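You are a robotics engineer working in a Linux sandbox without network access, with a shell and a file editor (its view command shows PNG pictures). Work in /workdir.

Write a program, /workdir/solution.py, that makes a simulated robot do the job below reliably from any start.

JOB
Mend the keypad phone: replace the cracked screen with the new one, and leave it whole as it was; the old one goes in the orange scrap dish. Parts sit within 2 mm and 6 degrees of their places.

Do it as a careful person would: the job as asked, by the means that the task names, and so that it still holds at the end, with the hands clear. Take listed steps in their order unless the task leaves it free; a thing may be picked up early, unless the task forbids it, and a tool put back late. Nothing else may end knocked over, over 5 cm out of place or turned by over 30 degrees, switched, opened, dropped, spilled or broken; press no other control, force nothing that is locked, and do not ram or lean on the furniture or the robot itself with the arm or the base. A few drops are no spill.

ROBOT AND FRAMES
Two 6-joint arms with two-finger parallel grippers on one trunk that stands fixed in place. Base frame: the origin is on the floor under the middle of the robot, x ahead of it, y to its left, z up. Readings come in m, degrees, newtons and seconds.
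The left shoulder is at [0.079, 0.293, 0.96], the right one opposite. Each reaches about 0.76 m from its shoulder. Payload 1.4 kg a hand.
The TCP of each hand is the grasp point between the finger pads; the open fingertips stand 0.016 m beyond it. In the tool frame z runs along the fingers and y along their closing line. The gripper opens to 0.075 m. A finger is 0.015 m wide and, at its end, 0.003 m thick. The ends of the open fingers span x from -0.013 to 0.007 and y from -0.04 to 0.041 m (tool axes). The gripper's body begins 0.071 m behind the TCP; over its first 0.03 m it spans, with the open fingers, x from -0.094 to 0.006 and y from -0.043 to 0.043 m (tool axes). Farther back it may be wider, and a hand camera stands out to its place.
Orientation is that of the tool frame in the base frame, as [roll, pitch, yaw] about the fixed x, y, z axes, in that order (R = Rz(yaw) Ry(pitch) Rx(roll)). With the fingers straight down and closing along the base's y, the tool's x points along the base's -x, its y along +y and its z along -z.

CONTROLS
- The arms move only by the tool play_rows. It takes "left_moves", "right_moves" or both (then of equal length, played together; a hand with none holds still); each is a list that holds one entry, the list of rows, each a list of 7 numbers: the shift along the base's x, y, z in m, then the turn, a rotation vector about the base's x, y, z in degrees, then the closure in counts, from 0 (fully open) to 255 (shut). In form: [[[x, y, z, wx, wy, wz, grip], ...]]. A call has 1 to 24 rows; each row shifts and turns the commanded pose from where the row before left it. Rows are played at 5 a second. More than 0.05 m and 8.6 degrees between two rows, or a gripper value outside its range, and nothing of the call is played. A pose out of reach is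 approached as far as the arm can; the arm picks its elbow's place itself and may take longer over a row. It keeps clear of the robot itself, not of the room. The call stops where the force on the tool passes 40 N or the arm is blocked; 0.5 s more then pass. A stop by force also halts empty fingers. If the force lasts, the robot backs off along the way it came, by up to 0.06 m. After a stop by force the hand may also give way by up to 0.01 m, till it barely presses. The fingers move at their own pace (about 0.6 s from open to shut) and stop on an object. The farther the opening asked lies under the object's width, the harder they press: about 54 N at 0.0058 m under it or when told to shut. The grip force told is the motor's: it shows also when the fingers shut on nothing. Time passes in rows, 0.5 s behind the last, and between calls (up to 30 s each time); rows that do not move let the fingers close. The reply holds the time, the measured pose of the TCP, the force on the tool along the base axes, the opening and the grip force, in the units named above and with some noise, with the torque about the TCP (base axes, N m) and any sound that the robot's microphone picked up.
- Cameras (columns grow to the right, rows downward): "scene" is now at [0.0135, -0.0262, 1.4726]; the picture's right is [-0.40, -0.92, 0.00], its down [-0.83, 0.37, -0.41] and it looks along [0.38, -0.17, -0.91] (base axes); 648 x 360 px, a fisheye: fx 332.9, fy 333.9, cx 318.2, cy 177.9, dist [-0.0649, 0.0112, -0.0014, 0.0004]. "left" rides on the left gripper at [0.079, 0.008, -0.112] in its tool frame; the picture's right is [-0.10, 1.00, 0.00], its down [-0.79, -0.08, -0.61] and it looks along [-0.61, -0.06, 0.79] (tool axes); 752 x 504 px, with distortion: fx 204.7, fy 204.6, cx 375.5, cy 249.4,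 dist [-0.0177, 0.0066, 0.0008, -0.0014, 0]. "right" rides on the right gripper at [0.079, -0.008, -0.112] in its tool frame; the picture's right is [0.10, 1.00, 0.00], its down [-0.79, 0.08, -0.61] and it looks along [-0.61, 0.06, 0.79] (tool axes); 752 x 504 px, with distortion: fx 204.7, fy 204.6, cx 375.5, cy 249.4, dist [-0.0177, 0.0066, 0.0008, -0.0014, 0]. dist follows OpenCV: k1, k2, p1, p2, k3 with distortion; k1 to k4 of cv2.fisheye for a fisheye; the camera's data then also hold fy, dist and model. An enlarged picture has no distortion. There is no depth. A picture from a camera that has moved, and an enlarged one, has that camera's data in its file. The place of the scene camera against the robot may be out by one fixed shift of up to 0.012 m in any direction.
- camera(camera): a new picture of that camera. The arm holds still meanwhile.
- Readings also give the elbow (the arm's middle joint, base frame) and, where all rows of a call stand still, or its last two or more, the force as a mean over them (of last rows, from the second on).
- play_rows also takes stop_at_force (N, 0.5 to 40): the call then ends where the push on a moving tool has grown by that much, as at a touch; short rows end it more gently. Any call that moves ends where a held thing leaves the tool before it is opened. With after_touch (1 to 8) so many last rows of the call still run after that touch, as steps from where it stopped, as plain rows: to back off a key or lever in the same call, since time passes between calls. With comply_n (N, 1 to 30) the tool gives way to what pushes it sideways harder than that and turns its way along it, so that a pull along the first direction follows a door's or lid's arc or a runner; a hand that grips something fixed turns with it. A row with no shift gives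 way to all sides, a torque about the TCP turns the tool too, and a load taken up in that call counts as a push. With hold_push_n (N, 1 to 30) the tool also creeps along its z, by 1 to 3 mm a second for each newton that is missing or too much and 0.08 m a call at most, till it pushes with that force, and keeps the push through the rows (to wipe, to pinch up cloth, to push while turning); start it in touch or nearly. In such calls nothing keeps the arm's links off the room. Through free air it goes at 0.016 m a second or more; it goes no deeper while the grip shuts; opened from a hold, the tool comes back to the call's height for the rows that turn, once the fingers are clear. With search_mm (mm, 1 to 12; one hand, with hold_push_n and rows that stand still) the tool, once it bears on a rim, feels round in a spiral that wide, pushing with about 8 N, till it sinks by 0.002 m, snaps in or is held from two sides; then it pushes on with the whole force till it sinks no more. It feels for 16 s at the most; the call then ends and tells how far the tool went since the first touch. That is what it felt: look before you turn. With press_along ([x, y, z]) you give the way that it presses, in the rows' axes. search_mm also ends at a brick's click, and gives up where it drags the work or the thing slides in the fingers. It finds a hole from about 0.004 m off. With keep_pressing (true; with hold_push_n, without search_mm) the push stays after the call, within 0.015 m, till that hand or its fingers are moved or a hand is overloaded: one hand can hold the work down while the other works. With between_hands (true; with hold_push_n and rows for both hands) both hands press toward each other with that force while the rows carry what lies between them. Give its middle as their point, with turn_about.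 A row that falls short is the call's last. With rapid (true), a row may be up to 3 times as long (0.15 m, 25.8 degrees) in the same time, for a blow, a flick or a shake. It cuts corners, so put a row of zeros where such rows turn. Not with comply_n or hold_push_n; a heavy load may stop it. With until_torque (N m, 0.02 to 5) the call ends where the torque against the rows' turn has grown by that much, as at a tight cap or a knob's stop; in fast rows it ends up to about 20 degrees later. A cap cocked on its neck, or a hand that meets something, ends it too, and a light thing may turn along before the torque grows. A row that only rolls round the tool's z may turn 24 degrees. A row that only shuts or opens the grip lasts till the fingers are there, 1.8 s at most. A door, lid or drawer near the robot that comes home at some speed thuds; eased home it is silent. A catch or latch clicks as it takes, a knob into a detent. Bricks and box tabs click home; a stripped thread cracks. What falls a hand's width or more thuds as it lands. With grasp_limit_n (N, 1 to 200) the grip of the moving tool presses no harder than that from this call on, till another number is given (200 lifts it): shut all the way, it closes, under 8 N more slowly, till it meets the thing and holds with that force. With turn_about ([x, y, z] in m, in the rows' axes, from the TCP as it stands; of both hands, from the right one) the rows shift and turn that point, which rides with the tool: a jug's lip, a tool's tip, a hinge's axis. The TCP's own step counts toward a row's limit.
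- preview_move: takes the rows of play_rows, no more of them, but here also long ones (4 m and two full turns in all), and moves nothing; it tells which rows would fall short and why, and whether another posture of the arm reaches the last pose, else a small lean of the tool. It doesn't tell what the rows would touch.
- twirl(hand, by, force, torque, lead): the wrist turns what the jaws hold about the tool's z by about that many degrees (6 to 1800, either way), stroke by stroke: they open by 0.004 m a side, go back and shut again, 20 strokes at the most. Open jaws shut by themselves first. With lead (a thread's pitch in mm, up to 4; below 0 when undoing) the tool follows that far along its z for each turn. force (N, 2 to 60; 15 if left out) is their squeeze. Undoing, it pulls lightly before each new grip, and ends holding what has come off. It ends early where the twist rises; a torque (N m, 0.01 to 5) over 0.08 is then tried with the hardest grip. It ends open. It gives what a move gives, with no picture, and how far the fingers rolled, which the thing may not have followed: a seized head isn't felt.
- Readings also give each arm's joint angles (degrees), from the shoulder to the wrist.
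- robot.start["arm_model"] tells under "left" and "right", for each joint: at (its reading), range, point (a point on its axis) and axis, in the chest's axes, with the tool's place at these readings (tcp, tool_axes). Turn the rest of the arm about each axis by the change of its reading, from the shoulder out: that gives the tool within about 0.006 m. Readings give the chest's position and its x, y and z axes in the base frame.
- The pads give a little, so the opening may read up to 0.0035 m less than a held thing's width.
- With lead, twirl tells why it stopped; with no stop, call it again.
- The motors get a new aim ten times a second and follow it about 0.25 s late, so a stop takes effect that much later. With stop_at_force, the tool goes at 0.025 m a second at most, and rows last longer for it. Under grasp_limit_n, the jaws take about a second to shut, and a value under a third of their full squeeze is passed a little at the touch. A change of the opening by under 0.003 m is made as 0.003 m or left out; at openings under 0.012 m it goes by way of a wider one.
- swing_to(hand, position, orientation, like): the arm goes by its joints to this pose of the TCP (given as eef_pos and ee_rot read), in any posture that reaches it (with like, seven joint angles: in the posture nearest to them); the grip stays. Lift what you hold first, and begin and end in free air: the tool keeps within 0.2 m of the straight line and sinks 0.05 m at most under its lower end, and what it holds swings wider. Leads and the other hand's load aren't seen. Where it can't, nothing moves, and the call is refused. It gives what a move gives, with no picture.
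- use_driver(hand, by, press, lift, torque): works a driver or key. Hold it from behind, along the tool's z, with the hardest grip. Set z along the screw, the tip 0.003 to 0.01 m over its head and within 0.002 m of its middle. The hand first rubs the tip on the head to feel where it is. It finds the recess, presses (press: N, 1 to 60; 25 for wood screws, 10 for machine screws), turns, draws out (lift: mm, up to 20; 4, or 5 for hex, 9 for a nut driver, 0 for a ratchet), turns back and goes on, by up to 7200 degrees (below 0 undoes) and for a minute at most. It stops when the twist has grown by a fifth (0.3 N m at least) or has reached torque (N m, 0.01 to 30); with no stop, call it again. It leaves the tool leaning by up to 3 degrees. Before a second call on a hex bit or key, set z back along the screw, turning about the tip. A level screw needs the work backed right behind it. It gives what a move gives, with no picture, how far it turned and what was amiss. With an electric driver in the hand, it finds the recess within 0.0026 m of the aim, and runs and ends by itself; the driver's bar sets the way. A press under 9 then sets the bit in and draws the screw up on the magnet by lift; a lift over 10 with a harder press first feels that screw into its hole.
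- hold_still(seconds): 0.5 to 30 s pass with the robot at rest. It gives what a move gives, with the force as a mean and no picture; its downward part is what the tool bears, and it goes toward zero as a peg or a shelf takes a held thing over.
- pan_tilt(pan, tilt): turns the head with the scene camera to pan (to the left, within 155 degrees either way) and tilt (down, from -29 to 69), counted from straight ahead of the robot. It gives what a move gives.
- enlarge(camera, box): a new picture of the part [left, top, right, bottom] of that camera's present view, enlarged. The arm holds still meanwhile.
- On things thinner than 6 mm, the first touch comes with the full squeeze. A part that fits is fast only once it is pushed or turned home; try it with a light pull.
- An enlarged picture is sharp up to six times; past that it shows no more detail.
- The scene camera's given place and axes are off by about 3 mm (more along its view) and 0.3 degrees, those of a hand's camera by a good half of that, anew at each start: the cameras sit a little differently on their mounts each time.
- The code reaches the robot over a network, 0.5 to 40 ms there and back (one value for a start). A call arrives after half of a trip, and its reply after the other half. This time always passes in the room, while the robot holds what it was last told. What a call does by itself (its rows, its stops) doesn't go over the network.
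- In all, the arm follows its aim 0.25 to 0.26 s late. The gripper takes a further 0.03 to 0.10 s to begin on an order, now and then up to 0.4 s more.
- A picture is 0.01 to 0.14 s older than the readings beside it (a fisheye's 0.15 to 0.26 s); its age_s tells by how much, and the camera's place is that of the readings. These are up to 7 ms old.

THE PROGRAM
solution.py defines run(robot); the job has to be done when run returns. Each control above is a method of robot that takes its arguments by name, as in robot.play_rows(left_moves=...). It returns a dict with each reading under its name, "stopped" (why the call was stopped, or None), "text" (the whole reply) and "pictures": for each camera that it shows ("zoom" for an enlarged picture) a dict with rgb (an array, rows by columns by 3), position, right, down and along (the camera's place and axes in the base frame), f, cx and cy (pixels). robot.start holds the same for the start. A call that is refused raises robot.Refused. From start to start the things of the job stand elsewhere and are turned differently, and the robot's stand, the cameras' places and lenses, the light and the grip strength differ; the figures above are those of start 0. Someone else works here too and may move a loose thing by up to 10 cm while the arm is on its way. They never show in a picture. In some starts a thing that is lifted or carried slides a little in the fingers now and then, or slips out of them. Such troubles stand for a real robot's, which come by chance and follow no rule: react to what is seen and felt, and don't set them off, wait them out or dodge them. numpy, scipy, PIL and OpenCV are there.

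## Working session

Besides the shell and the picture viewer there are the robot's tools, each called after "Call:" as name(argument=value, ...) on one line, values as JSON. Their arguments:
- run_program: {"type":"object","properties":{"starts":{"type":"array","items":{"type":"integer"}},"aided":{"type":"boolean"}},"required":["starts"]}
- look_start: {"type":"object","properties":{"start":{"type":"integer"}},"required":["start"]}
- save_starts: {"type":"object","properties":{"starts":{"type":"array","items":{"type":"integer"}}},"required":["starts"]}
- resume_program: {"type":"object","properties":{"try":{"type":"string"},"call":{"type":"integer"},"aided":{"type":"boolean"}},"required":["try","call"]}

Start 0 reads:
time_s: 0.0
left_eef_pos: [0.2631, 0.2034, 1.0343]
left_ee_rot: [-179.7, -0.4, 179.9]
left_force: [0.6, -0.8, 0.3]
left_torque: [-0.01, -0.01, 0.01]
left_opening: 0.0751
left_gripper_force: 0.0
left_joint angles: [21.1, -0.2, 0.0, 92.5, 88.0, 89.6, 20.9]
left_elbow: [0.078, 0.293, 1.2241]
right_eef_pos: [0.2744, -0.0328, 0.9764]
right_ee_rot: [179.5, 1.0, 180.0]
right_force: [-0.1, 0.3, 0.0]
right_torque: [0.01, -0.03, -0.03]
right_opening: 0.0751
right_gripper_force: 0.1
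right_joint angles: [46.1, 21.1, 0.0, 80.1, 77.7, 90.3, 46.1]
right_elbow: [0.14, -0.217, 1.206]
chest position: [-0.0, -0.0, 0.9599]
chest axes: [[1.0, -0.0002, 0.0], [0.0002, 1.0, 0.0], [0.0, 0.0, 1.0]]
head pan, tilt: [-23.8, 65.5]
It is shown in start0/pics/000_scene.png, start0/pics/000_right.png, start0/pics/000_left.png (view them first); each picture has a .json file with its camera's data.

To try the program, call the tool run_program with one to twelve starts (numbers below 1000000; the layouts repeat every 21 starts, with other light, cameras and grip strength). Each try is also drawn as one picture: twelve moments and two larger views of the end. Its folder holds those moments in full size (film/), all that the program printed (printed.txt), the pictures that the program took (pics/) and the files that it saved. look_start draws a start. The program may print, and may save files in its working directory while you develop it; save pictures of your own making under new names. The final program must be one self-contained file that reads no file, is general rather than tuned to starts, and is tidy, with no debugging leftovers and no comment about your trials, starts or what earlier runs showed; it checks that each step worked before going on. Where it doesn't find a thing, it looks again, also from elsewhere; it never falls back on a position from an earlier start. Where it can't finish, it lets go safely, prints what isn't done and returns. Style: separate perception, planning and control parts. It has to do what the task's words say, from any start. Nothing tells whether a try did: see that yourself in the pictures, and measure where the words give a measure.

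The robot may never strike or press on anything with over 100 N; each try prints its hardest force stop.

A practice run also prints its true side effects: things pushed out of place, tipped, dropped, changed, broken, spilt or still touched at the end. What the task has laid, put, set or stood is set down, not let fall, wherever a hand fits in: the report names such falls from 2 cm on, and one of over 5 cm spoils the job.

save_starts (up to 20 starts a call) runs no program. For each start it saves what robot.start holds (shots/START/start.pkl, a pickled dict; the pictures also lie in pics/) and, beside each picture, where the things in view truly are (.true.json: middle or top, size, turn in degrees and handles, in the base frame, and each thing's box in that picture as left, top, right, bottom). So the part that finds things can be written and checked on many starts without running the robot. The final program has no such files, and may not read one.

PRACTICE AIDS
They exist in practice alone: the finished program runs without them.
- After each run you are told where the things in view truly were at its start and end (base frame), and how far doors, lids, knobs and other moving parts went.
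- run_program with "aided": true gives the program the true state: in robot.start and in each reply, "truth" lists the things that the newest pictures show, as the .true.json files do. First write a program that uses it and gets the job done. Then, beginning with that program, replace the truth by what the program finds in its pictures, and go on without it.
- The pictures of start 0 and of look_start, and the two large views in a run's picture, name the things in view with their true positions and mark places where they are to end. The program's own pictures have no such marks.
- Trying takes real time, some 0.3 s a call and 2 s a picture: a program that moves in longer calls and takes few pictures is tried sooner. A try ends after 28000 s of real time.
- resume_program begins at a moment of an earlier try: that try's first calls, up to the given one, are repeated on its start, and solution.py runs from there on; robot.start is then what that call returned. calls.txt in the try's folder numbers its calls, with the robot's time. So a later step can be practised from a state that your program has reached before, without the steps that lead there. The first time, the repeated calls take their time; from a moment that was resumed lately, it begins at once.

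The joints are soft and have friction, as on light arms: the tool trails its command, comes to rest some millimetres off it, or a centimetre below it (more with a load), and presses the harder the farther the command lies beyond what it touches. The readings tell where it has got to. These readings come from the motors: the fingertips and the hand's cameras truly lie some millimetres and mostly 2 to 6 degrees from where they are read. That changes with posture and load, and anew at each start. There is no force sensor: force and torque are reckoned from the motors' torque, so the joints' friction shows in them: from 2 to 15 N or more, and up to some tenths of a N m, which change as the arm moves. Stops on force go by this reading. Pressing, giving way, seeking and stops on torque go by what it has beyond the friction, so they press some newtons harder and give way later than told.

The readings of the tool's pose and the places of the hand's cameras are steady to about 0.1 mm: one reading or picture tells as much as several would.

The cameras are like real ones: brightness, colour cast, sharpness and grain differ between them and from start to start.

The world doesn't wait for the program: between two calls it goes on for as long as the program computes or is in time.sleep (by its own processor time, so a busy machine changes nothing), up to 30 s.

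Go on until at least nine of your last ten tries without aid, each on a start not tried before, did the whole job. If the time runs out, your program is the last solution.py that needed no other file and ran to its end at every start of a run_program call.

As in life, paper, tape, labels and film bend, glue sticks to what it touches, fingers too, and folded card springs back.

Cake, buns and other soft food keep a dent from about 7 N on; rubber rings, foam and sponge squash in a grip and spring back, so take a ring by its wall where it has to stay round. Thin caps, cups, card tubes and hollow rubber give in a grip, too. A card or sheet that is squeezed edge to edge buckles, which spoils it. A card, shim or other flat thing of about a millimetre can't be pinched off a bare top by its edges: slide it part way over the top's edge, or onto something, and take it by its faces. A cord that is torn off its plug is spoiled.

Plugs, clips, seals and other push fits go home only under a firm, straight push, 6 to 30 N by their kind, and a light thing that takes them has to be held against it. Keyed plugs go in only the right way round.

```bash
cd /workdir; ls -laR . | head -50; cat start0/pics/*.json; nproc; free -g; python3 -V
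```

```text
.:
total 16
drwxr-xr-x  4 agent agent 4096 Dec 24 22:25 .
drwxr-xr-x 22 root  root  4096 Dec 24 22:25 ..
drwxr-xr-x  2 agent agent 4096 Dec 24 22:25 pics
drwxr-xr-x  3 agent agent 4096 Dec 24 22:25 start0

./pics:
total 8
drwxr-xr-x 2 agent agent 4096 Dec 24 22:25 .
drwxr-xr-x 4 agent agent 4096 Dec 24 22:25 ..

./start0:
total 12
drwxr-xr-x 3 agent agent 4096 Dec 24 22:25 .
drwxr-xr-x 4 agent agent 4096 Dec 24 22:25 ..
drwxr-xr-x 2 agent agent 4096 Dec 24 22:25 pics

./start0/pics:
total 1484
drwxr-xr-x 2 agent agent   4096 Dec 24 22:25 .
drwxr-xr-x 3 agent agent   4096 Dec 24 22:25 ..
-rw-r--r-- 1 agent agent    276 Jan  1  1970 000_left.json
-rw-r--r-- 1 agent agent 583441 Jan  1  1970 000_left.png
-rw-r--r-- 1 agent agent    278 Jan  1  1970 000_right.json
-rw-r--r-- 1 agent agent 544461 Jan  1  1970 000_right.png
-rw-r--r-- 1 agent agent    276 Jan  1  1970 000_scene.json
-rw-r--r-- 1 agent agent 368242 Jan  1  1970 000_scene.png
{"position": [0.1849, 0.2118, 1.1472], "right": [0.1001, 0.995, -0.0049], "down": [0.7908, -0.0765, 0.6074], "along": [0.6039, -0.0647, -0.7944], "f": 204.7, "cx": 375.5, "cy": 249.4, "fy": 204.6, "dist": [-0.0177, 0.0066, 0.0008, -0.0014, 0], "model": "radial", "age_s": 0.1}{"position": [0.1937, -0.0416, 1.0871], "right": [-0.0972, 0.9952, 0.0089], "down": [0.7761, 0.0701, 0.6267], "along": [0.6231, 0.0679, -0.7792], "f": 204.7, "cx": 375.5, "cy": 249.4, "fy": 204.6, "dist": [-0.0177, 0.0066, 0.0008, -0.0014, 0], "model": "radial", "age_s": 0.111}{"position": [0.0135, -0.0262, 1.4726], "right": [-0.4033, -0.9151, 0.0], "down": [-0.8326, 0.367, -0.4149], "along": [0.3796, -0.1673, -0.9099], "f": 332.9, "cx": 318.2, "cy": 177.9, "fy": 333.9, "dist": [-0.0649, 0.0112, -0.0014, 0.0004], "model": "fisheye", "age_s": 0.178}2
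               total        used        free      shared  buff/cache   available
Mem:               3           0           3           0           0           3
Swap:              0           0           0
Python 3.13.15
```

View /workdir/start0/pics/000_scene.png

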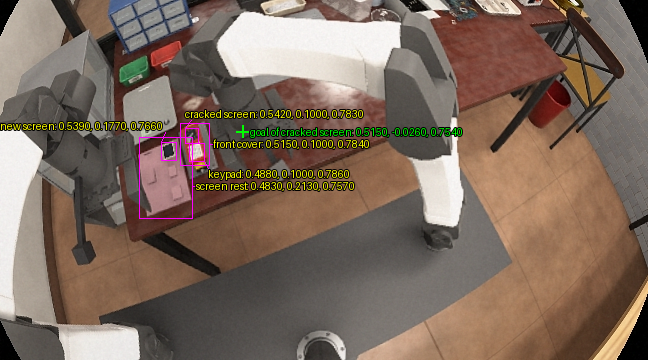

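View /workdir/start0/pics/000_right.png

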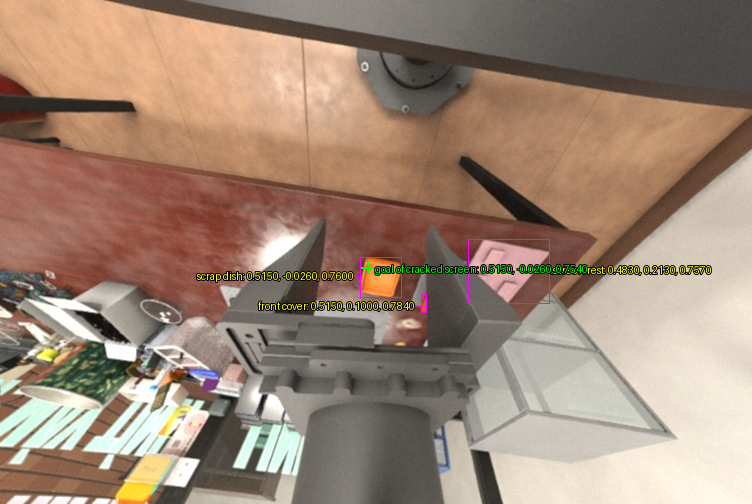

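View /workdir/start0/pics/000_left.png

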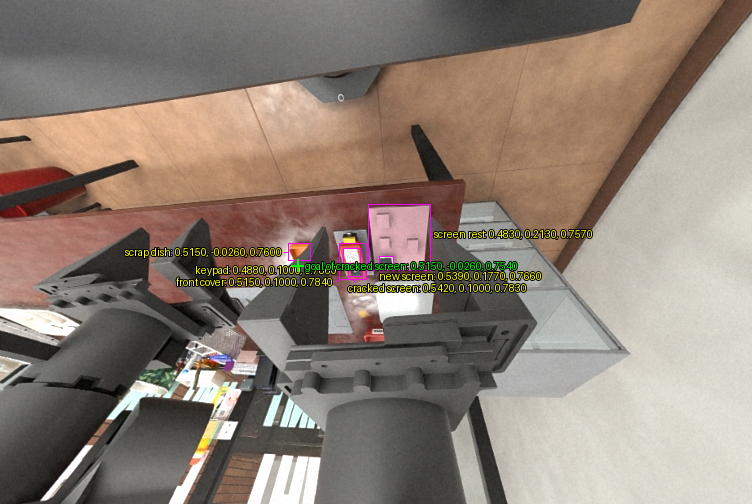

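Call:
save_starts(starts=[0,1,2,3,4,5,6,7,8,9,10,11,12,13,14,15,16,17,18,19])

```text
shots/0: start.pkl, pics/000_scene.true.json, pics/000_right.true.json, pics/000_left.true.json
shots/1: start.pkl, pics/000_scene.true.json, pics/000_right.true.json, pics/000_left.true.json
shots/2: start.pkl, pics/000_scene.true.json, pics/000_right.true.json, pics/000_left.true.json
shots/3: start.pkl, pics/000_scene.true.json, pics/000_right.true.json, pics/000_left.true.json
shots/4: start.pkl, pics/000_scene.true.json, pics/000_right.true.json, pics/000_left.true.json
shots/5: start.pkl, pics/000_scene.true.json, pics/000_right.true.json, pics/000_left.true.json
shots/6: start.pkl, pics/000_scene.true.json, pics/000_right.true.json, pics/000_left.true.json
shots/7: start.pkl, pics/000_scene.true.json, pics/000_right.true.json, pics/000_left.true.json
shots/8: start.pkl, pics/000_scene.true.json, pics/000_right.true.json, pics/000_left.true.json
shots/9: start.pkl, pics/000_scene.true.json, pics/000_right.true.json, pics/000_left.true.json
shots/10: start.pkl, pics/000_scene.true.json, pics/000_right.true.json, pics/000_left.true.json
shots/11: start.pkl, pics/000_scene.true.json, pics/000_right.true.json, pics/000_left.true.json
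shots/12: start.pkl, pics/000_scene.true.json, pics/000_right.true.json, pics/000_left.true.json
shots/13: start.pkl, pics/000_scene.true.json, pics/000_right.true.json, pics/000_left.true.json
shots/14: start.pkl, pics/000_scene.true.json, pics/000_right.true.json, pics/000_left.true.json
shots/15: start.pkl, pics/000_scene.true.json, pics/000_right.true.json, pics/000_left.true.json
shots/16: start.pkl, pics/000_scene.true.json, pics/000_right.true.json, pics/000_left.true.json
shots/17: start.pkl, pics/000_scene.true.json, pics/000_right.true.json, pics/000_left.true.json
shots/18: start.pkl, pics/000_scene.true.json, pics/000_right.true.json, pics/000_left.true.json
shots/19: start.pkl, pics/000_scene.true.json, pics/000_right.true.json, pics/000_left.true.json
```

Call:
look_start(start=1)

```text
time_s: 0.0
left_eef_pos: [0.2961, 0.2617, 1.0051]
left_ee_rot: [179.7, -0.3, 179.9]
left_force: [0.2, 0.4, -0.2]
left_torque: [0.04, 0.01, 0.01]
left_opening: 0.075
left_gripper_force: 0.0
left_joint angles: [8.0, 2.7, 0.0, 96.1, 81.5, 90.3, 7.9]
left_elbow: [0.0919, 0.295, 1.224]
right_eef_pos: [0.2655, -0.0675, 0.9763]
right_ee_rot: [179.9, 0.3, -179.9]
right_force: [-0.1, 0.0, -1.2]
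right_torque: [0.0, 0.01, -0.01]
right_opening: 0.075
right_gripper_force: 0.1
right_joint angles: [43.1, 14.8, 0.0, 88.6, 76.3, 90.2, 43.0]
right_elbow: [0.1241, -0.2401, 1.215]
chest position: [0.0, -0.0, 0.96]
chest axes: [[1.0, 0.0, 0.0], [0.0, 1.0, 0.0], [0.0, 0.0, 1.0]]
head pan, tilt: [-16.1, 66.4]
pictures: runs/002_start1/pics/000_scene.png, runs/002_start1/pics/000_right.png, runs/002_start1/pics/000_left.png
```

```bash
cd /workdir; cat shots/0/pics/*.true.json; python3 -c "
import pickle
s=pickle.load(open('shots/0/start.pkl','rb'))
for k,v in s.items():
    if k=='pictures':
        for c,p in v.items(): print(c,{a:(b.shape if a=='rgb' else b) for a,b in p.items()})
    else: print(k,v)
"
```

```text
{"time_s": 0.0, "things": [{"name": "new screen", "centre": [0.539, 0.177, 0.766], "size": [0.034, 0.044, 0.004], "yaw": -92.0, "tilt": 0, "foot_top_z": [0.764, 0.768], "box": [379, 256, 393, 270]}, {"name": "keypad", "centre": [0.488, 0.1, 0.786], "size": [0.039, 0.049, 0.007], "yaw": -90.0, "tilt": 0, "foot_top_z": [0.783, 0.79], "box": [343, 248, 360, 263]}, {"name": "front cover", "centre": [0.515, 0.1, 0.784], "size": [0.048, 0.112, 0.008], "yaw": -90.0, "tilt": 0, "foot_top_z": [0.78, 0.789], "box": [339, 243, 366, 279]}, {"name": "cracked screen", "centre": [0.542, 0.1, 0.783], "size": [0.034, 0.044, 0.004], "yaw": -90.0, "tilt": 0, "foot_top_z": [0.781, 0.785], "box": [348, 265, 362, 276]}, {"name": "orange scrap dish", "top": [0.515, -0.026, 0.754], "size": [0.066, 0.08], "yaw": -92.0}, {"name": "scrap dish", "centre": [0.515, -0.026, 0.76], "size": [0.075, 0.09, 0.02], "yaw": -92.0, "tilt": 0, "foot_top_z": [0.75, 0.77], "box": [288, 243, 310, 260]}, {"name": "screen rest", "centre": [0.483, 0.213, 0.757], "size": [0.13, 0.19, 0.014], "yaw": -92.0, "tilt":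 0, "foot_top_z": [0.75, 0.764], "box": [368, 204, 430, 270]}]}{"time_s": 0.0, "things": [{"name": "new screen", "centre": [0.539, 0.177, 0.766], "size": [0.034, 0.044, 0.004], "yaw": -92.0, "tilt": 0, "foot_top_z": [0.764, 0.768]}, {"name": "keypad", "centre": [0.488, 0.1, 0.786], "size": [0.039, 0.049, 0.007], "yaw": -90.0, "tilt": 0, "foot_top_z": [0.783, 0.79]}, {"name": "front cover", "centre": [0.515, 0.1, 0.784], "size": [0.048, 0.112, 0.008], "yaw": -90.0, "tilt": 0, "foot_top_z": [0.78, 0.789], "box": [421, 294, 426, 312]}, {"name": "cracked screen", "centre": [0.542, 0.1, 0.783], "size": [0.034, 0.044, 0.004], "yaw": -90.0, "tilt": 0, "foot_top_z": [0.781, 0.785]}, {"name": "orange scrap dish", "top": [0.515, -0.026, 0.754], "size": [0.066, 0.08], "yaw": -92.0}, {"name": "scrap dish", "centre": [0.515, -0.026, 0.76], "size": [0.075, 0.09, 0.02], "yaw": -92.0, "tilt": 0, "foot_top_z": [0.75, 0.77], "box": [360, 257, 401, 297]}, {"name": "screen rest", "centre": [0.483, 0.213, 0.757], "size": [0.13, 0.19, 0.014], "yaw": -92.0, "tilt": 0, "foot_top_z": [0.75, 0.764], "box": [468, 239, 549, 303]}]}{"time_s": 0.0, "things": [{"name": "new screen", "centre": [0.539, 0.177, 0.766], "size": [0.034, 0.044, 0.004], "yaw": -92.0, "tilt": 0, "foot_top_z": [0.764, 0.768], "box": [161, 142, 176, 160]}, {"name": "keypad", "centre": [0.488, 0.1, 0.786], "size": [0.039, 0.049, 0.007], "yaw": -90.0, "tilt": 0, "foot_top_z": [0.783, 0.79], "box": [189, 143, 204, 161]}, {"name": "front cover", "centre": [0.515, 0.1, 0.784], "size": [0.048, 0.112, 0.008], "yaw": -90.0, "tilt": 0, "foot_top_z": [0.78, 0.789], "box": [180, 123, 209, 165]}, {"name": "cracked screen", "centre": [0.542, 0.1, 0.783], "size": [0.034, 0.044, 0.004], "yaw": -90.0, "tilt": 0, "foot_top_z": [0.781, 0.785], "box":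 [185, 128, 198, 143]}, {"name": "orange scrap dish", "top": [0.515, -0.026, 0.754], "size": [0.066, 0.08], "yaw": -92.0}, {"name": "scrap dish", "centre": [0.515, -0.026, 0.76], "size": [0.075, 0.09, 0.02], "yaw": -92.0, "tilt": 0, "foot_top_z": [0.75, 0.77]}, {"name": "screen rest", "centre": [0.483, 0.213, 0.757], "size": [0.13, 0.19, 0.014], "yaw": -92.0, "tilt": 0, "foot_top_z": [0.75, 0.764], "box": [139, 137, 192, 218]}]}stopped None
text time_s: 0.0
left_eef_pos: [0.2631, 0.2034, 1.0343]
left_ee_rot: [-179.7, -0.4, 179.9]
left_force: [0.6, -0.8, 0.3]
left_torque: [-0.01, -0.01, 0.01]
left_opening: 0.0751
left_gripper_force: 0.0
left_joint angles: [21.1, -0.2, 0.0, 92.5, 88.0, 89.6, 20.9]
left_elbow: [0.078, 0.293, 1.2241]
right_eef_pos: [0.2744, -0.0328, 0.9764]
right_ee_rot: [179.5, 1.0, 180.0]
right_force: [-0.1, 0.3, 0.0]
right_torque: [0.01, -0.03, -0.03]
right_opening: 0.0751
right_gripper_force: 0.1
right_joint angles: [46.1, 21.1, 0.0, 80.1, 77.7, 90.3, 46.1]
right_elbow: [0.14, -0.217, 1.206]
chest position: [-0.0, -0.0, 0.9599]
chest axes: [[1.0, -0.0002, 0.0], [0.0002, 1.0, 0.0], [0.0, 0.0, 1.0]]
head pan, tilt: [-23.8, 65.5]
time_s 0.0
left_eef_pos [0.2631, 0.2034, 1.0343]
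left_ee_rot [-179.7, -0.4, 179.9]
left_force [0.6, -0.8, 0.3]
left_torque [-0.01, -0.01, 0.01]
left_opening 0.0751
left_gripper_force 0.0
left_joint angles [21.1, -0.2, 0.0, 92.5, 88.0, 89.6, 20.9]
left_elbow [0.078, 0.293, 1.2241]
right_eef_pos [0.2744, -0.0328, 0.9764]
right_ee_rot [179.5, 1.0, 180.0]
right_force [-0.1, 0.3, 0.0]
right_torque [0.01, -0.03, -0.03]
right_opening 0.0751
right_gripper_force 0.1
right_joint angles [46.1, 21.1, 0.0, 80.1, 77.7, 90.3, 46.1]
right_elbow [0.14, -0.217, 1.206]
chest position [-0.0, -0.0, 0.9599]
chest axes [[1.0, -0.0002, 0.0], [0.0002, 1.0, 0.0], [0.0, 0.0, 1.0]]
head pan, tilt [-23.8, 65.5]
scene {'position': array([ 0.0135, -0.0262,  1.4726]), 'right': array([-0.4033, -0.9151,  0.    ]), 'down': array([-0.8326,  0.367 , -0.4149]), 'along': array([ 0.3796, -0.1673, -0.9099]), 'f': 332.9, 'cx': 318.2, 'cy': 177.9, 'fy': 333.9, 'dist': array([-0.0649,  0.0112, -0.0014,  0.0004]), 'model': 'fisheye', 'age_s': 0.178, 'rgb': (360, 648, 3)}
right {'position': array([ 0.1937, -0.0416,  1.0871]), 'right': array([-0.0972,  0.9952,  0.0089]), 'down': array([0.7761, 0.0701, 0.6267]), 'along': array([ 0.6231,  0.0679, -0.7792]), 'f': 204.7, 'cx': 375.5, 'cy': 249.4, 'fy': 204.6, 'dist': array([-0.0177,  0.0066,  0.0008, -0.0014,  0.    ]), 'model': 'radial', 'age_s': 0.111, 'rgb': (504, 752, 3)}
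left {'position': array([0.1849, 0.2118, 1.1472]), 'right': array([ 0.1001,  0.995 , -0.0049]), 'down': array([ 0.7908, -0.0765,  0.6074]), 'along': array([ 0.6039, -0.0647, -0.7944]), 'f': 204.7, 'cx': 375.5, 'cy': 249.4, 'fy': 204.6, 'dist': array([-0.0177,  0.0066,  0.0008, -0.0014,  0.    ]), 'model': 'radial', 'age_s': 0.1, 'rgb': (504, 752, 3)}
arm_model {'left': {'at': [21.07, -0.22, 0.0, 92.48, 87.98, 89.57, 20.95], 'range': [[-148.0, 173.0], [-88.0, 118.0], [0.0, 0.0], [2.0, 175.0], [-88.0, 88.0], [2.0, 178.0], [-118.0, 118.0]], 'point': [[0.06, 0.3, -0.0409], [0.0787, 0.2928, 0.0], [0.0787, 0.2928, 0.0], [0.0777, 0.2932, 0.264], [0.3083, 0.2043, 0.3143], [0.3449, 0.1902, 0.2401], [0.3078, 0.2042, 0.205]], 'axis': [[0.0, 0.0, -1.0], [0.3595, 0.9331, 0.0], [0.0, 0.0, 0.0], [0.3595, 0.9331, 0.0], [0.3595, 0.9331, 0.0], [0.9331, -0.3595, -0.0042], [0.0066, 0.0056, 1.0]], 'slides': [False, False, False, False, False, False, False], 'tcp': [0.263, 0.2036, 0.0743], 'tool_axes': [[-1.0, 0.0021, 0.0066], [0.0021, 1.0, -0.0056], [-0.0066, -0.0056, -1.0]]}, 'right': {'at': [46.12, 21.13, 0.0, 80.09, 77.69, 90.35, 46.1], 'range': [[-148.0, 173.0], [-88.0, 118.0], [0.0, 0.0], [2.0, 175.0], [-88.0, 88.0], [2.0, 178.0], [-118.0, 118.0]], 'point': [[0.06, -0.3, -0.0409], [0.0738, -0.2856, 0.0], [0.0738, -0.2856, 0.0], [0.1398, -0.217, 0.2462], [0.3145, -0.0353, 0.2574], [0.3429, -0.0059, 0.1842], [0.3161, -0.034, 0.1481]], 'axis': [[0.0, 0.0, 1.0], [-0.7207, 0.6932, 0.0], [0.0, 0.0, 0.0], [-0.7207, 0.6932, 0.0], [-0.7207, 0.6932, 0.0], [-0.6931, -0.7206, -0.019], [0.0175, 0.0095, -0.9998]], 'slides': [False, False, False, False, False, False, False], 'tcp': [0.2744, -0.0328, 0.0164], 'tool_axes': [[-0.9998, -0.0001, -0.0175], [-0.0003, 1.0, 0.0095], [0.0175, 0.0095, -0.9998]]}}
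```

View /workdir/runs/002_start1/pics/000_scene.png

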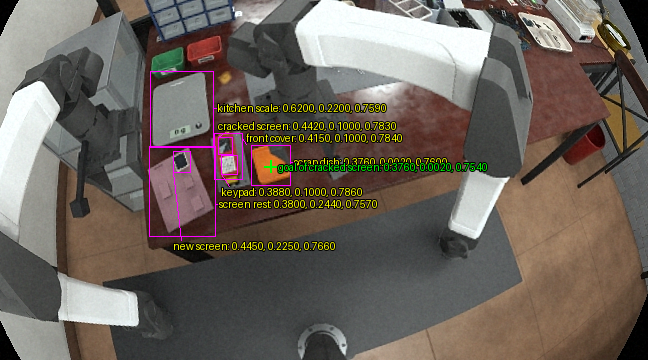

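```bash
cd /workdir; python3 -c "
import json,pickle
for s in range(20):
    d={}
    for c in ['scene','left','right']:
        for t in json.load(open(f'shots/{s}/pics/000_{c}.true.json'))['things']:
            d[t['name']]=t
    st=pickle.load(open(f'shots/{s}/start.pkl','rb'))
    print(s, st['left_eef_pos'],st['right_eef_pos'],st['head pan, tilt'], st['pictures']['scene']['position'],st['pictures']['left']['f'])
    for n,t in d.items():
        if n=='orange scrap dish': continue
        print('   ',n,t.get('centre'),t['size'],t['yaw'],t.get('foot_top_z'))
"
python3 -c "
from PIL import Image
ims=[Image.open(f'/workdir/shots/{s}/pics/000_scene.png') for s in range(20)]
for k in range(2):
  W=Image.new('RGB',(648*3,360*4))
  for i,im in enumerate(ims[k*12:k*12+12]): W.paste(im,((i%3)*648,(i//3)*360))
  W.save(f'/tmp/m{k}.png')
"
```

```text
0 [0.2631, 0.2034, 1.0343] [0.2744, -0.0328, 0.9764] [-23.8, 65.5] [ 0.0135 -0.0262  1.4726] 204.7
    new screen [0.539, 0.177, 0.766] [0.034, 0.044, 0.004] -92.0 [0.764, 0.768]
    keypad [0.488, 0.1, 0.786] [0.039, 0.049, 0.007] -90.0 [0.783, 0.79]
    front cover [0.515, 0.1, 0.784] [0.048, 0.112, 0.008] -90.0 [0.78, 0.789]
    cracked screen [0.542, 0.1, 0.783] [0.034, 0.044, 0.004] -90.0 [0.781, 0.785]
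    scrap dish [0.515, -0.026, 0.76] [0.075, 0.09, 0.02] -92.0 [0.75, 0.77]
    screen rest [0.483, 0.213, 0.757] [0.13, 0.19, 0.014] -92.0 [0.75, 0.764]
1 [0.2961, 0.2617, 1.0051] [0.2655, -0.0675, 0.9763] [-16.1, 66.4] [ 0.0153 -0.0178  1.4716] 204.7
    new screen [0.445, 0.225, 0.766] [0.034, 0.044, 0.004] -76.0 [0.764, 0.768]
    keypad [0.388, 0.1, 0.786] [0.039, 0.049, 0.007] -90.0 [0.783, 0.79]
    front cover [0.415, 0.1, 0.784] [0.048, 0.112, 0.008] -90.0 [0.78, 0.789]
    cracked screen [0.442, 0.1, 0.783] [0.034, 0.044, 0.004] -90.0 [0.781, 0.785]
    scrap dish [0.376, 0.002, 0.76] [0.075, 0.09, 0.02] -88.0 [0.75, 0.77]
    screen rest [0.38, 0.244, 0.757] [0.13, 0.19, 0.014] -76.0 [0.75, 0.764]Traceback (most recent call last):
  File "<string>", line 12, in <module>
    print('   ',n,t.get('centre'),t['size'],t['yaw'],t.get('foot_top_z'))
                                  ~^^^^^^^^
KeyError: 'size'
```

View /tmp/m0.png

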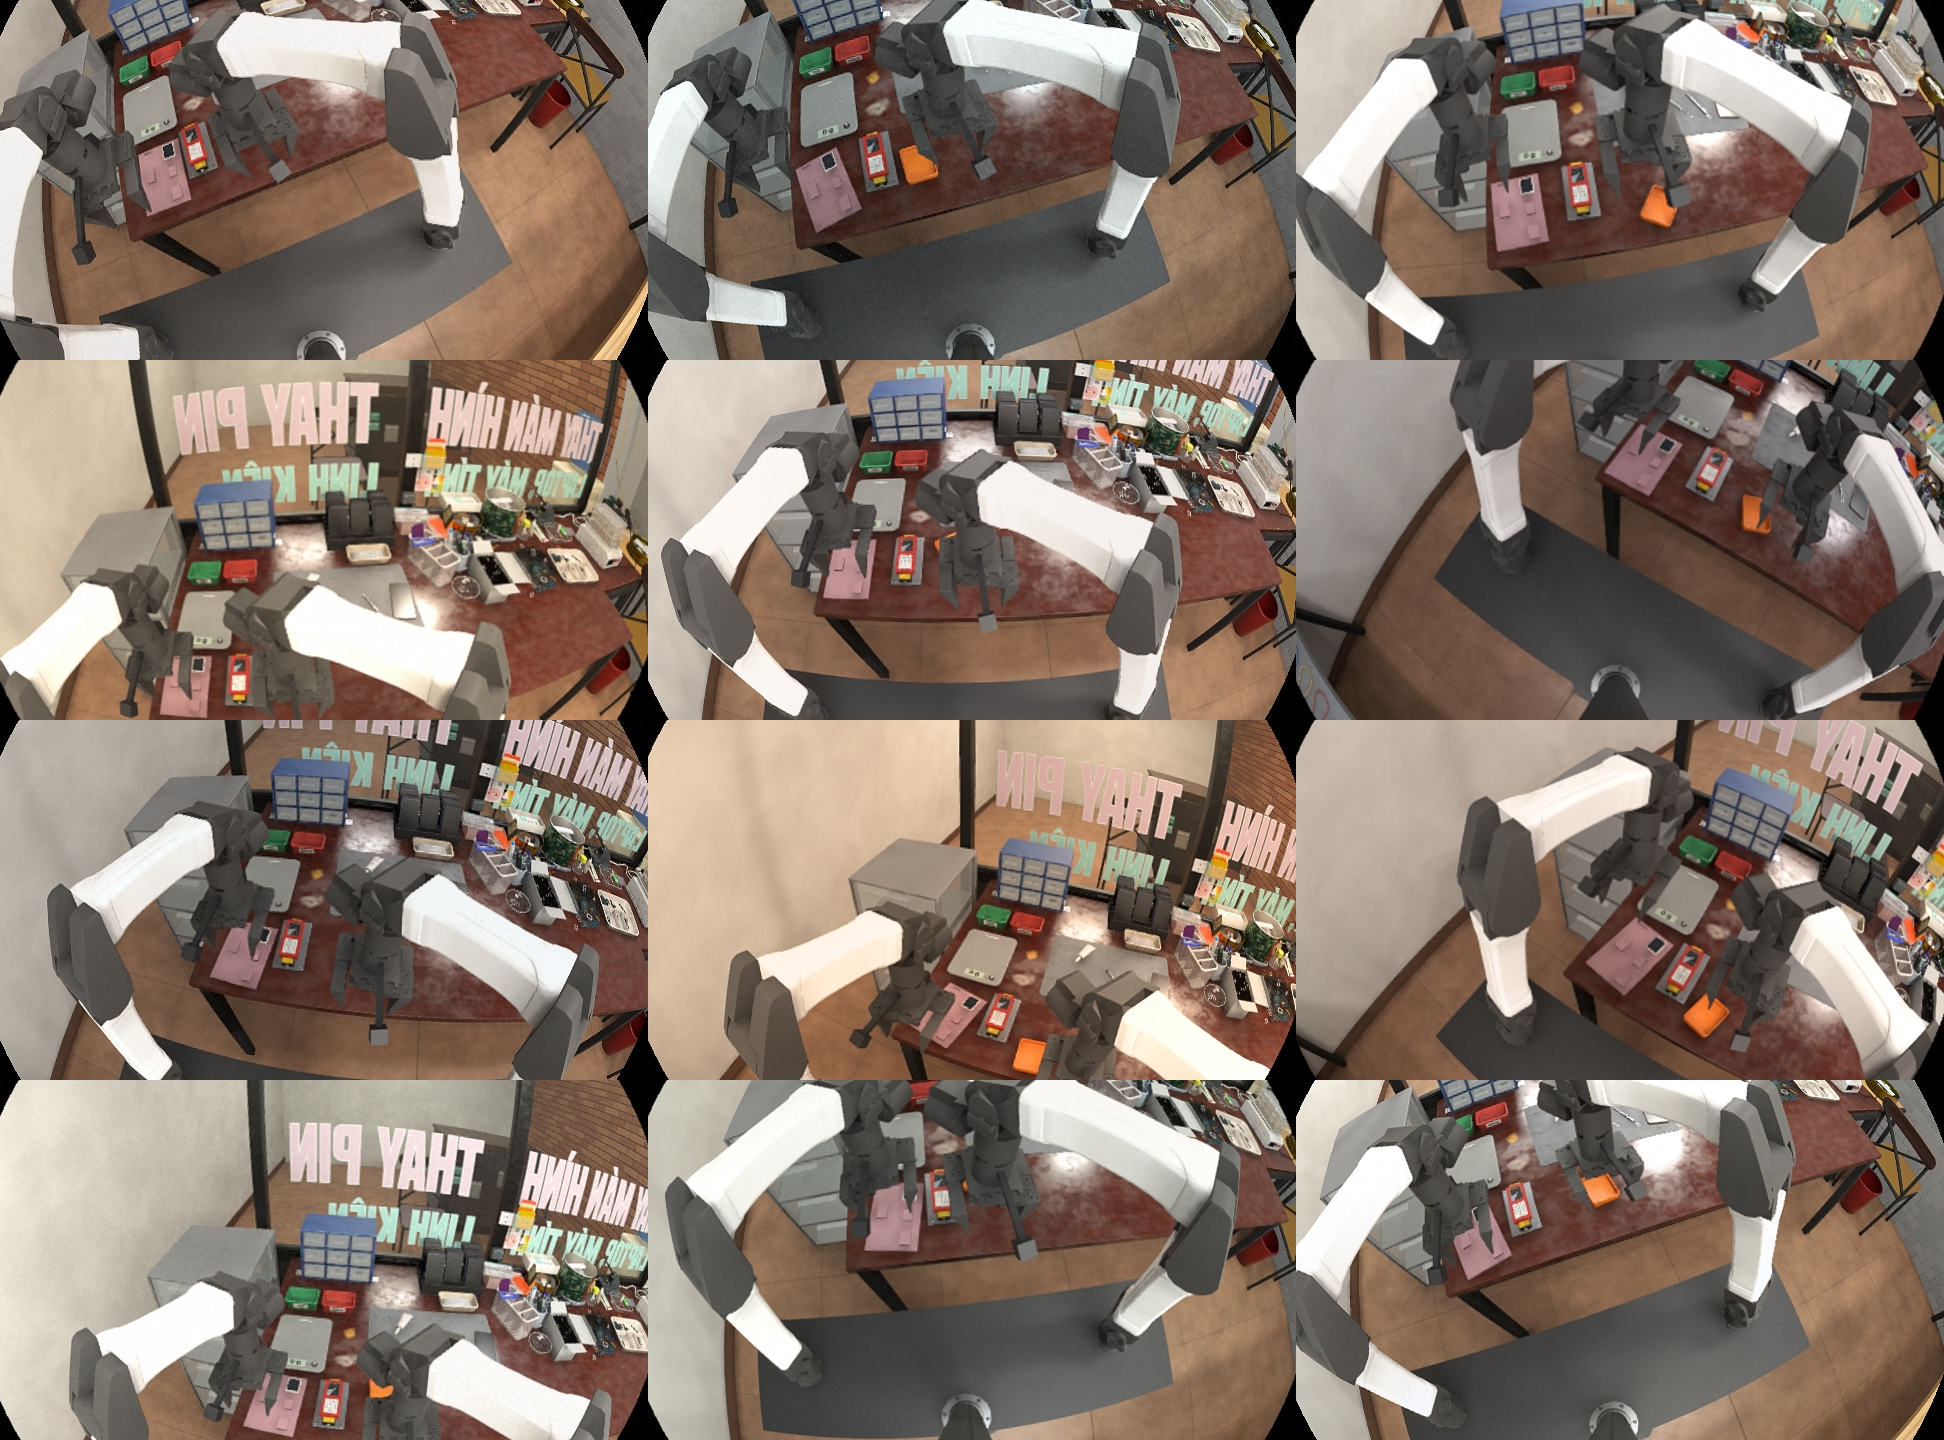

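```bash
cd /workdir; python3 -c "
import json,pickle
for s in range(20):
    d={}
    for c in ['scene','left','right']:
        for t in json.load(open(f'shots/{s}/pics/000_{c}.true.json'))['things']:
            d[t['name']]=t
    st=pickle.load(open(f'shots/{s}/start.pkl','rb'))
    print(s, st['left_eef_pos'],st['right_eef_pos'],st['head pan, tilt'], st['chest position'],st['pictures']['left']['f'],st['pictures']['scene']['f'])
    for n,t in d.items():
        if n in('orange scrap dish','keypad','cracked screen'): continue
        print('   ',n,t.get('centre'),t.get('size'),t.get('yaw'))
"

```

```text
0 [0.2631, 0.2034, 1.0343] [0.2744, -0.0328, 0.9764] [-23.8, 65.5] [-0.0, -0.0, 0.9599] 204.7 332.9
    new screen [0.539, 0.177, 0.766] [0.034, 0.044, 0.004] -92.0
    front cover [0.515, 0.1, 0.784] [0.048, 0.112, 0.008] -90.0
    scrap dish [0.515, -0.026, 0.76] [0.075, 0.09, 0.02] -92.0
    screen rest [0.483, 0.213, 0.757] [0.13, 0.19, 0.014] -92.0
1 [0.2961, 0.2617, 1.0051] [0.2655, -0.0675, 0.9763] [-16.1, 66.4] [0.0, -0.0, 0.96] 204.7 332.9
    new screen [0.445, 0.225, 0.766] [0.034, 0.044, 0.004] -76.0
    front cover [0.415, 0.1, 0.784] [0.048, 0.112, 0.008] -90.0
    scrap dish [0.376, 0.002, 0.76] [0.075, 0.09, 0.02] -88.0
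    screen rest [0.38, 0.244, 0.757] [0.13, 0.19, 0.014] -76.0
    kitchen scale tare button [0.534, 0.165, 0.769] None None
    kitchen scale [0.62, 0.22, 0.759] [0.17, 0.22, 0.018] -90.0
2 [0.2983, 0.1488, 1.0193] [0.2535, -0.1002, 1.0305] [-10.3, 59.6] [0.0002, -0.0, 0.9601] 204.7 332.9
    new screen [0.446, 0.132, 0.766] [0.034, 0.044, 0.004] -86.0
    front cover [0.415, 0.0, 0.784] [0.048, 0.112, 0.008] -90.0
    screen rest [0.386, 0.162, 0.757] [0.13, 0.19, 0.014] -86.0
    scrap dish [0.334, -0.184, 0.76] [0.075, 0.09, 0.02] -124.0
    kitchen scale tare button [0.534, 0.065, 0.769] None None
    kitchen scale [0.62, 0.12, 0.759] [0.17, 0.22, 0.018] -90.0
3 [0.3088, 0.2435, 0.976] [0.2716, 0.0029, 0.9766] [-4.9, 36.9] [0.0001, -0.0, 0.96] 204.7 332.9
    new screen [0.504, 0.27, 0.766] [0.034, 0.044, 0.004] -89.0
    front cover [0.465, 0.15, 0.784] [0.048, 0.112, 0.008] -90.0
    screen rest [0.445, 0.303, 0.757] [0.13, 0.19, 0.014] -89.0
    scrap dish [0.458, 0.046, 0.76] [0.075, 0.09, 0.02] -86.0
    kitchen scale tare button [0.584, 0.215, 0.769] None None
    kitchen scale [0.67, 0.27, 0.759] [0.17, 0.22, 0.018] -90.0
4 [0.3269, 0.2202, 1.0058] [0.2727, -0.0151, 0.9766] [-1.2, 52.4] [0.0001, 0.0, 0.9601] 204.7 332.9
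    new screen [0.55, 0.28, 0.766] [0.034, 0.044, 0.004] -89.0
    front cover [0.515, 0.15, 0.784] [0.048, 0.112, 0.008] -90.0
    screen rest [0.491, 0.313, 0.757] [0.13, 0.19, 0.014] -89.0
    scrap dish [0.544, 0.027, 0.76] [0.075, 0.09, 0.02] -61.0
    kitchen scale tare button [0.634, 0.215, 0.769] None None
5 [0.3347, 0.2101, 0.9761] [0.3141, -0.1127, 0.9763] [31.0, 68.8] [0.0, -0.0001, 0.9602] 204.7 332.9
    new screen [0.521, 0.183, 0.766] [0.034, 0.044, 0.004] -91.0
    front cover [0.515, 0.05, 0.784] [0.048, 0.112, 0.008] -90.0
    screen rest [0.464, 0.218, 0.757] [0.13, 0.19, 0.014] -91.0
    scrap dish [0.466, -0.103, 0.76] [0.075, 0.09, 0.02] -69.0
    kitchen scale tare button [0.634, 0.115, 0.769] None None
    kitchen scale [0.72, 0.17, 0.759] [0.17, 0.22, 0.018] -90.0
6 [0.3329, 0.213, 0.996] [0.2695, -0.0373, 0.9765] [8.4, 48.3] [0.0001, 0.0, 0.9601] 204.7 332.9
    new screen [0.524, 0.233, 0.766] [0.034, 0.044, 0.004] -95.0
    front cover [0.515, 0.15, 0.784] [0.048, 0.112, 0.008] -90.0
    screen rest [0.469, 0.272, 0.757] [0.13, 0.19, 0.014] -95.0
    scrap dish [0.496, -0.05, 0.76] [0.075, 0.09, 0.02] -54.0
    kitchen scale tare button [0.634, 0.215, 0.769] None None
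7 [0.2954, 0.2624, 0.9759] [0.2687, -0.0456, 0.9764] [22.0, 34.4] [0.0, -0.0, 0.9599] 204.7 332.9
    new screen [0.576, 0.24, 0.766] [0.034, 0.044, 0.004] -103.0
    front cover [0.565, 0.15, 0.784] [0.048, 0.112, 0.008] -90.0
    scrap dish [0.467, 0.035, 0.76] [0.075, 0.09, 0.02] -87.0
    screen rest [0.527, 0.286, 0.757] [0.13, 0.19, 0.014] -103.0
    kitchen scale tare button [0.684, 0.215, 0.769] None None
8 [0.327, 0.2288, 1.0227] [0.2721, -0.023, 0.976] [33.9, 50.8] [-0.0, 0.0, 0.96] 204.7 332.9
    new screen [0.439, 0.196, 0.766] [0.034, 0.044, 0.004] -100.0
    front cover [0.415, 0.1, 0.784] [0.048, 0.112, 0.008] -90.0
    scrap dish [0.34, -0.001, 0.76] [0.075, 0.09, 0.02] -105.0
    screen rest [0.387, 0.239, 0.757] [0.13, 0.19, 0.014] -100.0
    kitchen scale tare button [0.534, 0.165, 0.769] None None
    kitchen scale [0.62, 0.22, 0.759] [0.17, 0.22, 0.018] -90.0
9 [0.3445, 0.1953, 0.9761] [0.2636, -0.0753, 0.9758] [8.3, 32.8] [-0.0001, -0.0, 0.9599] 204.7 332.9
    new screen [0.553, 0.159, 0.766] [0.034, 0.044, 0.004] -92.0
    front cover [0.515, 0.05, 0.784] [0.048, 0.112, 0.008] -90.0
    screen rest [0.496, 0.194, 0.757] [0.13, 0.19, 0.014] -92.0
    kitchen scale tare button [0.634, 0.115, 0.769] None None
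    scrap dish [0.559, -0.085, 0.76] [0.075, 0.09, 0.02] -87.0
    kitchen scale [0.72, 0.17, 0.759] [0.17, 0.22, 0.018] -90.0
10 [0.3153, 0.1011, 0.9769] [0.2555, -0.093, 1.0016] [-6.9, 68.8] [0.0001, 0.0001, 0.96] 204.7 332.9
    new screen [0.481, 0.078, 0.766] [0.034, 0.044, 0.004] -99.0
    front cover [0.465, 0.0, 0.784] [0.048, 0.112, 0.008] -90.0
    screen rest [0.429, 0.12, 0.757] [0.13, 0.19, 0.014] -99.0
    kitchen scale tare button [0.584, 0.065, 0.769] None None
    scrap dish [0.502, -0.107, 0.76] [0.075, 0.09, 0.02] -118.0
    kitchen scale [0.67, 0.12, 0.759] [0.17, 0.22, 0.018] -90.0
11 [0.3053, 0.1378, 0.9763] [0.3159, -0.1198, 0.976] [-20.5, 66.5] [-0.0001, 0.0001, 0.9598] 204.7 332.9
    new screen [0.537, 0.162, 0.766] [0.034, 0.044, 0.004] -79.0
    front cover [0.515, 0.05, 0.784] [0.048, 0.112, 0.008] -90.0
    scrap dish [0.494, -0.161, 0.76] [0.075, 0.09, 0.02] -83.0
    screen rest [0.474, 0.183, 0.757] [0.13, 0.19, 0.014] -79.0
    kitchen scale tare button [0.634, 0.115, 0.769] None None
12 [0.3, 0.2585, 1.0102] [0.2705, -0.0438, 0.9759] [-16.7, 50.9] [-0.0, -0.0, 0.96] 204.7 332.9
    new screen [0.427, 0.209, 0.766] [0.034, 0.044, 0.004] -99.0
    front cover [0.415, 0.1, 0.784] [0.048, 0.112, 0.008] -90.0
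    scrap dish [0.34, -0.03, 0.76] [0.075, 0.09, 0.02] -91.0
    screen rest [0.375, 0.252, 0.757] [0.13, 0.19, 0.014] -99.0
    kitchen scale tare button [0.534, 0.165, 0.769] None None
    kitchen scale [0.62, 0.22, 0.759] [0.17, 0.22, 0.018] -90.0
13 [0.3186, 0.2361, 1.0269] [0.2716, -0.0376, 0.9754] [-28.2, 68.8] [0.0, 0.0001, 0.96] 204.7 332.9
    new screen [0.535, 0.181, 0.766] [0.034, 0.044, 0.004] -91.0
    front cover [0.515, 0.1, 0.784] [0.048, 0.112, 0.008] -90.0
    screen rest [0.477, 0.216, 0.757] [0.13, 0.19, 0.014] -91.0
    scrap dish [0.517, -0.034, 0.76] [0.075, 0.09, 0.02] -76.0
    kitchen scale tare button [0.634, 0.165, 0.769] None None
14 [0.3048, 0.1408, 0.9761] [0.2653, -0.0652, 0.9761] [-24.9, 64.7] [0.0, -0.0002, 0.96] 204.7 332.9
    new screen [0.507, 0.153, 0.766] [0.034, 0.044, 0.004] -88.0
    front cover [0.465, 0.05, 0.784] [0.048, 0.112, 0.008] -90.0
    scrap dish [0.402, -0.087, 0.76] [0.075, 0.09, 0.02] -97.0
    screen rest [0.448, 0.185, 0.757] [0.13, 0.19, 0.014] -88.0
    kitchen scale tare button [0.584, 0.115, 0.769] None None
    kitchen scale [0.67, 0.17, 0.759] [0.17, 0.22, 0.018] -90.0
15 [0.2483, 0.1119, 1.029] [0.2913, -0.1631, 0.9969] [7.5, 62.9] [-0.0001, -0.0001, 0.96] 204.7 332.9
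    new screen [0.493, 0.119, 0.766] [0.034, 0.044, 0.004] -95.0
    front cover [0.465, 0.0, 0.784] [0.048, 0.112, 0.008] -90.0
    scrap dish [0.458, -0.178, 0.76] [0.075, 0.09, 0.02] -81.0
    screen rest [0.438, 0.158, 0.757] [0.13, 0.19, 0.014] -95.0
    kitchen scale tare button [0.584, 0.065, 0.769] None None
16 [0.3375, 0.2083, 0.976] [0.3184, -0.1004, 0.9764] [27.5, 68.8] [0.0, 0.0002, 0.96] 204.7 332.9
    new screen [0.544, 0.16, 0.766] [0.034, 0.044, 0.004] -95.0
    front cover [0.515, 0.05, 0.784] [0.048, 0.112, 0.008] -90.0
    scrap dish [0.46, -0.089, 0.76] [0.075, 0.09, 0.02] -55.0
    screen rest [0.489, 0.199, 0.757] [0.13, 0.19, 0.014] -95.0
    kitchen scale tare button [0.634, 0.115, 0.769] None None
    kitchen scale [0.72, 0.17, 0.759] [0.17, 0.22, 0.018] -90.0
17 [0.2992, 0.15, 0.9765] [0.258, -0.094, 1.0254] [-34.4, 50.7] [0.0, 0.0002, 0.9599] 204.7 332.9
    new screen [0.488, 0.124, 0.766] [0.034, 0.044, 0.004] -84.0
    front cover [0.465, 0.0, 0.784] [0.048, 0.112, 0.008] -90.0
    screen rest [0.427, 0.152, 0.757] [0.13, 0.19, 0.014] -84.0
    scrap dish [0.449, -0.219, 0.76] [0.075, 0.09, 0.02] -72.0
    kitchen scale tare button [0.584, 0.065, 0.769] None None
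    kitchen scale [0.67, 0.12, 0.759] [0.17, 0.22, 0.018] -90.0
18 [0.3346, 0.2087, 0.9759] [0.2661, -0.0605, 0.9762] [34.4, 68.8] [0.0, -0.0, 0.9601] 204.7 332.9
    new screen [0.55, 0.228, 0.766] [0.034, 0.044, 0.004] -83.0
    front cover [0.515, 0.1, 0.784] [0.048, 0.112, 0.008] -90.0
    screen rest [0.488, 0.254, 0.757] [0.13, 0.19, 0.014] -83.0
    scrap dish [0.56, -0.055, 0.76] [0.075, 0.09, 0.02] -85.0
    kitchen scale tare button [0.634, 0.165, 0.769] None None
    kitchen scale [0.72, 0.22, 0.759] [0.17, 0.22, 0.018] -90.0
19 [0.3174, 0.1081, 0.976] [0.2803, -0.1809, 1.0327] [-43.0, 64.2] [-0.0001, 0.0, 0.9601] 204.7 332.9
    new screen [0.435, 0.05, 0.766] [0.034, 0.044, 0.004] -93.0
    screen frame [0.415, -0.05, 0.783] [0.044, 0.108, 0.006] -90.0
    front cover [0.415, -0.05, 0.784] [0.048, 0.112, 0.008] -90.0
    screen rest [0.379, 0.087, 0.757] [0.13, 0.19, 0.014] -93.0
    kitchen scale tare button [0.534, 0.015, 0.769] None None
    scrap dish [0.435, -0.234, 0.76] [0.075, 0.09, 0.02] -71.0
    kitchen scale [0.62, 0.07, 0.759] [0.17, 0.22, 0.018] -90.0
```

```bash
mkdir -p /workdir/dev; cd /workdir; cat > dev/base.py <<'EOF'
import numpy as np, cv2, pickle, json
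from scipy.spatial.transform import Rotation as Rot
np.set_printoptions(precision=4, suppress=True, linewidth=200)
DOWN=np.diag([-1.,1,-1])
def Rz(d): return Rot.from_euler('z',d,degrees=True).as_matrix()
def Ry(d): return Rot.from_euler('y',d,degrees=True).as_matrix()
def Rx(d): return Rot.from_euler('x',d,degrees=True).as_matrix()
class X:
    def __init__(s,robot):
        s.r=robot; s.last=robot.start; s.grip={'left':0,'right':0}; s.n=0; s.log=[]
    def pose(s,h):
        return np.array(s.last[h+'_eef_pos']), Rot.from_euler('xyz',s.last[h+'_ee_rot'],degrees=True).as_matrix()
    def call(s,name,**k):
        r=getattr(s.r,name)(**k)
        if 'left_eef_pos' in r: s.last=r
        s.log.append((name,k,r))
        return r
    def rows(s,h,rows,**k):
        return s.call('play_rows',**{h+'_moves':[[list(map(float,x)) for x in rows]]},**k)
    def rel(s,h,d,w=(0,0,0),step=0.03,hold=0,**k):
        d=np.array(d,float); w=np.array(w,float)
        n=max(1,int(np.ceil(max(np.linalg.norm(d)/step,np.linalg.norm(w)/7))))
        rows=[list(d/n)+list(w/n)+[s.grip[h]]]*n+[[0]*6+[s.grip[h]]]*hold
        while rows:
            r=s.rows(h,rows[:24],**k); rows=rows[24:]
            if r['stopped']: print('STOP',r['stopped']); break
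        return r
    def goto(s,h,p,R,**k):
        p0,R0=s.pose(h)
        return s.rel(h,np.array(p)-p0,Rot.from_matrix(R@R0.T).as_rotvec(degrees=True),**k)
    def show(s,h,tag=''):
        l=s.last
        print(tag,h,l['time_s'],l[h+'_eef_pos'],l[h+'_ee_rot'],'F',l[h+'_force'],'open',l[h+'_opening'],l[h+'_gripper_force'],l['stopped'])
    def dump(s):
        pickle.dump(s.log,open('log.pkl','wb'))
def proj(pic,P):
    d=np.atleast_2d(P)-pic['position']
    c=np.stack([d@pic['right'],d@pic['down'],d@pic['along']],1)
    if pic.get('model')=='fisheye':
        uv,_=cv2.fisheye.projectPoints(c[None],np.zeros(3),np.zeros(3),np.array([[pic['f'],0,pic['cx']],[0,pic['fy'],pic['cy']],[0,0,1]]),np.array(pic['dist']))
        return uv[0]
    return np.stack([pic['f']*c[:,0]/c[:,2]+pic['cx'],pic.get('fy',pic['f'])*c[:,1]/c[:,2]+pic['cy']],1)
EOF
cat dev/base.py > solution.py; cat >> solution.py <<'EOF'
def run(robot):
    x=X(robot)
    print(robot.start.get('truth'))
    P=np.array([0.515,0.1,0.784])
    r=x.rel('right',[0,-0.2,0.03]); print(r['text']); print(r.keys(), r['pictures'].keys())
    r=x.call('pan_tilt',pan=12,tilt=55); print(r['text'])
    r=x.call('camera',camera='scene'); print(r['text'])
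    pic=r['pictures']['scene']; u,v=proj(pic,P+[0,0.03,0])[0]
    r=x.call('enlarge',camera='scene',box=[int(u-70),int(v-50),int(u+70),int(v+50)]); print(r['text'], {k:(v if k!='rgb' else v.shape) for k,v in r['pictures']['zoom'].items()})
    u,v=proj(pic,P)[0]
    r=x.call('enlarge',camera='scene',box=[int(u-30),int(v-30),int(u+30),int(v+30)]); print(r['text'])
    for tgt,yaw,pitch in [([0.515,0.1,0.83],0,0),([0.515,0.1,0.83],-80,0),([0.51,0.1,0.83],80,0),([0.56,0.1,0.85],0,0),([0.50,0.21,0.84],0,0)]:
        x.goto('left',tgt,Rz(yaw)@Ry(pitch)@DOWN,hold=2); x.show('left')
        r=x.call('camera',camera='left'); pic=r['pictures']['left']
        print(r.get('truth'))
        Q=P if tgt[1]<0.2 else np.array([0.483,0.213,0.76])
        u,v=proj(pic,Q)[0]
        hw=90 if tgt[1]<0.2 else 130
        r=x.call('enlarge',camera='left',box=[int(u-hw),int(v-hw*.8),int(u+hw),int(v+hw*.8)]); print(r['text'], {k:(v if k!='rgb' else v.shape) for k,v in r['pictures']['zoom'].items()})
    x.dump()
EOF
```

```text
(no output)
```

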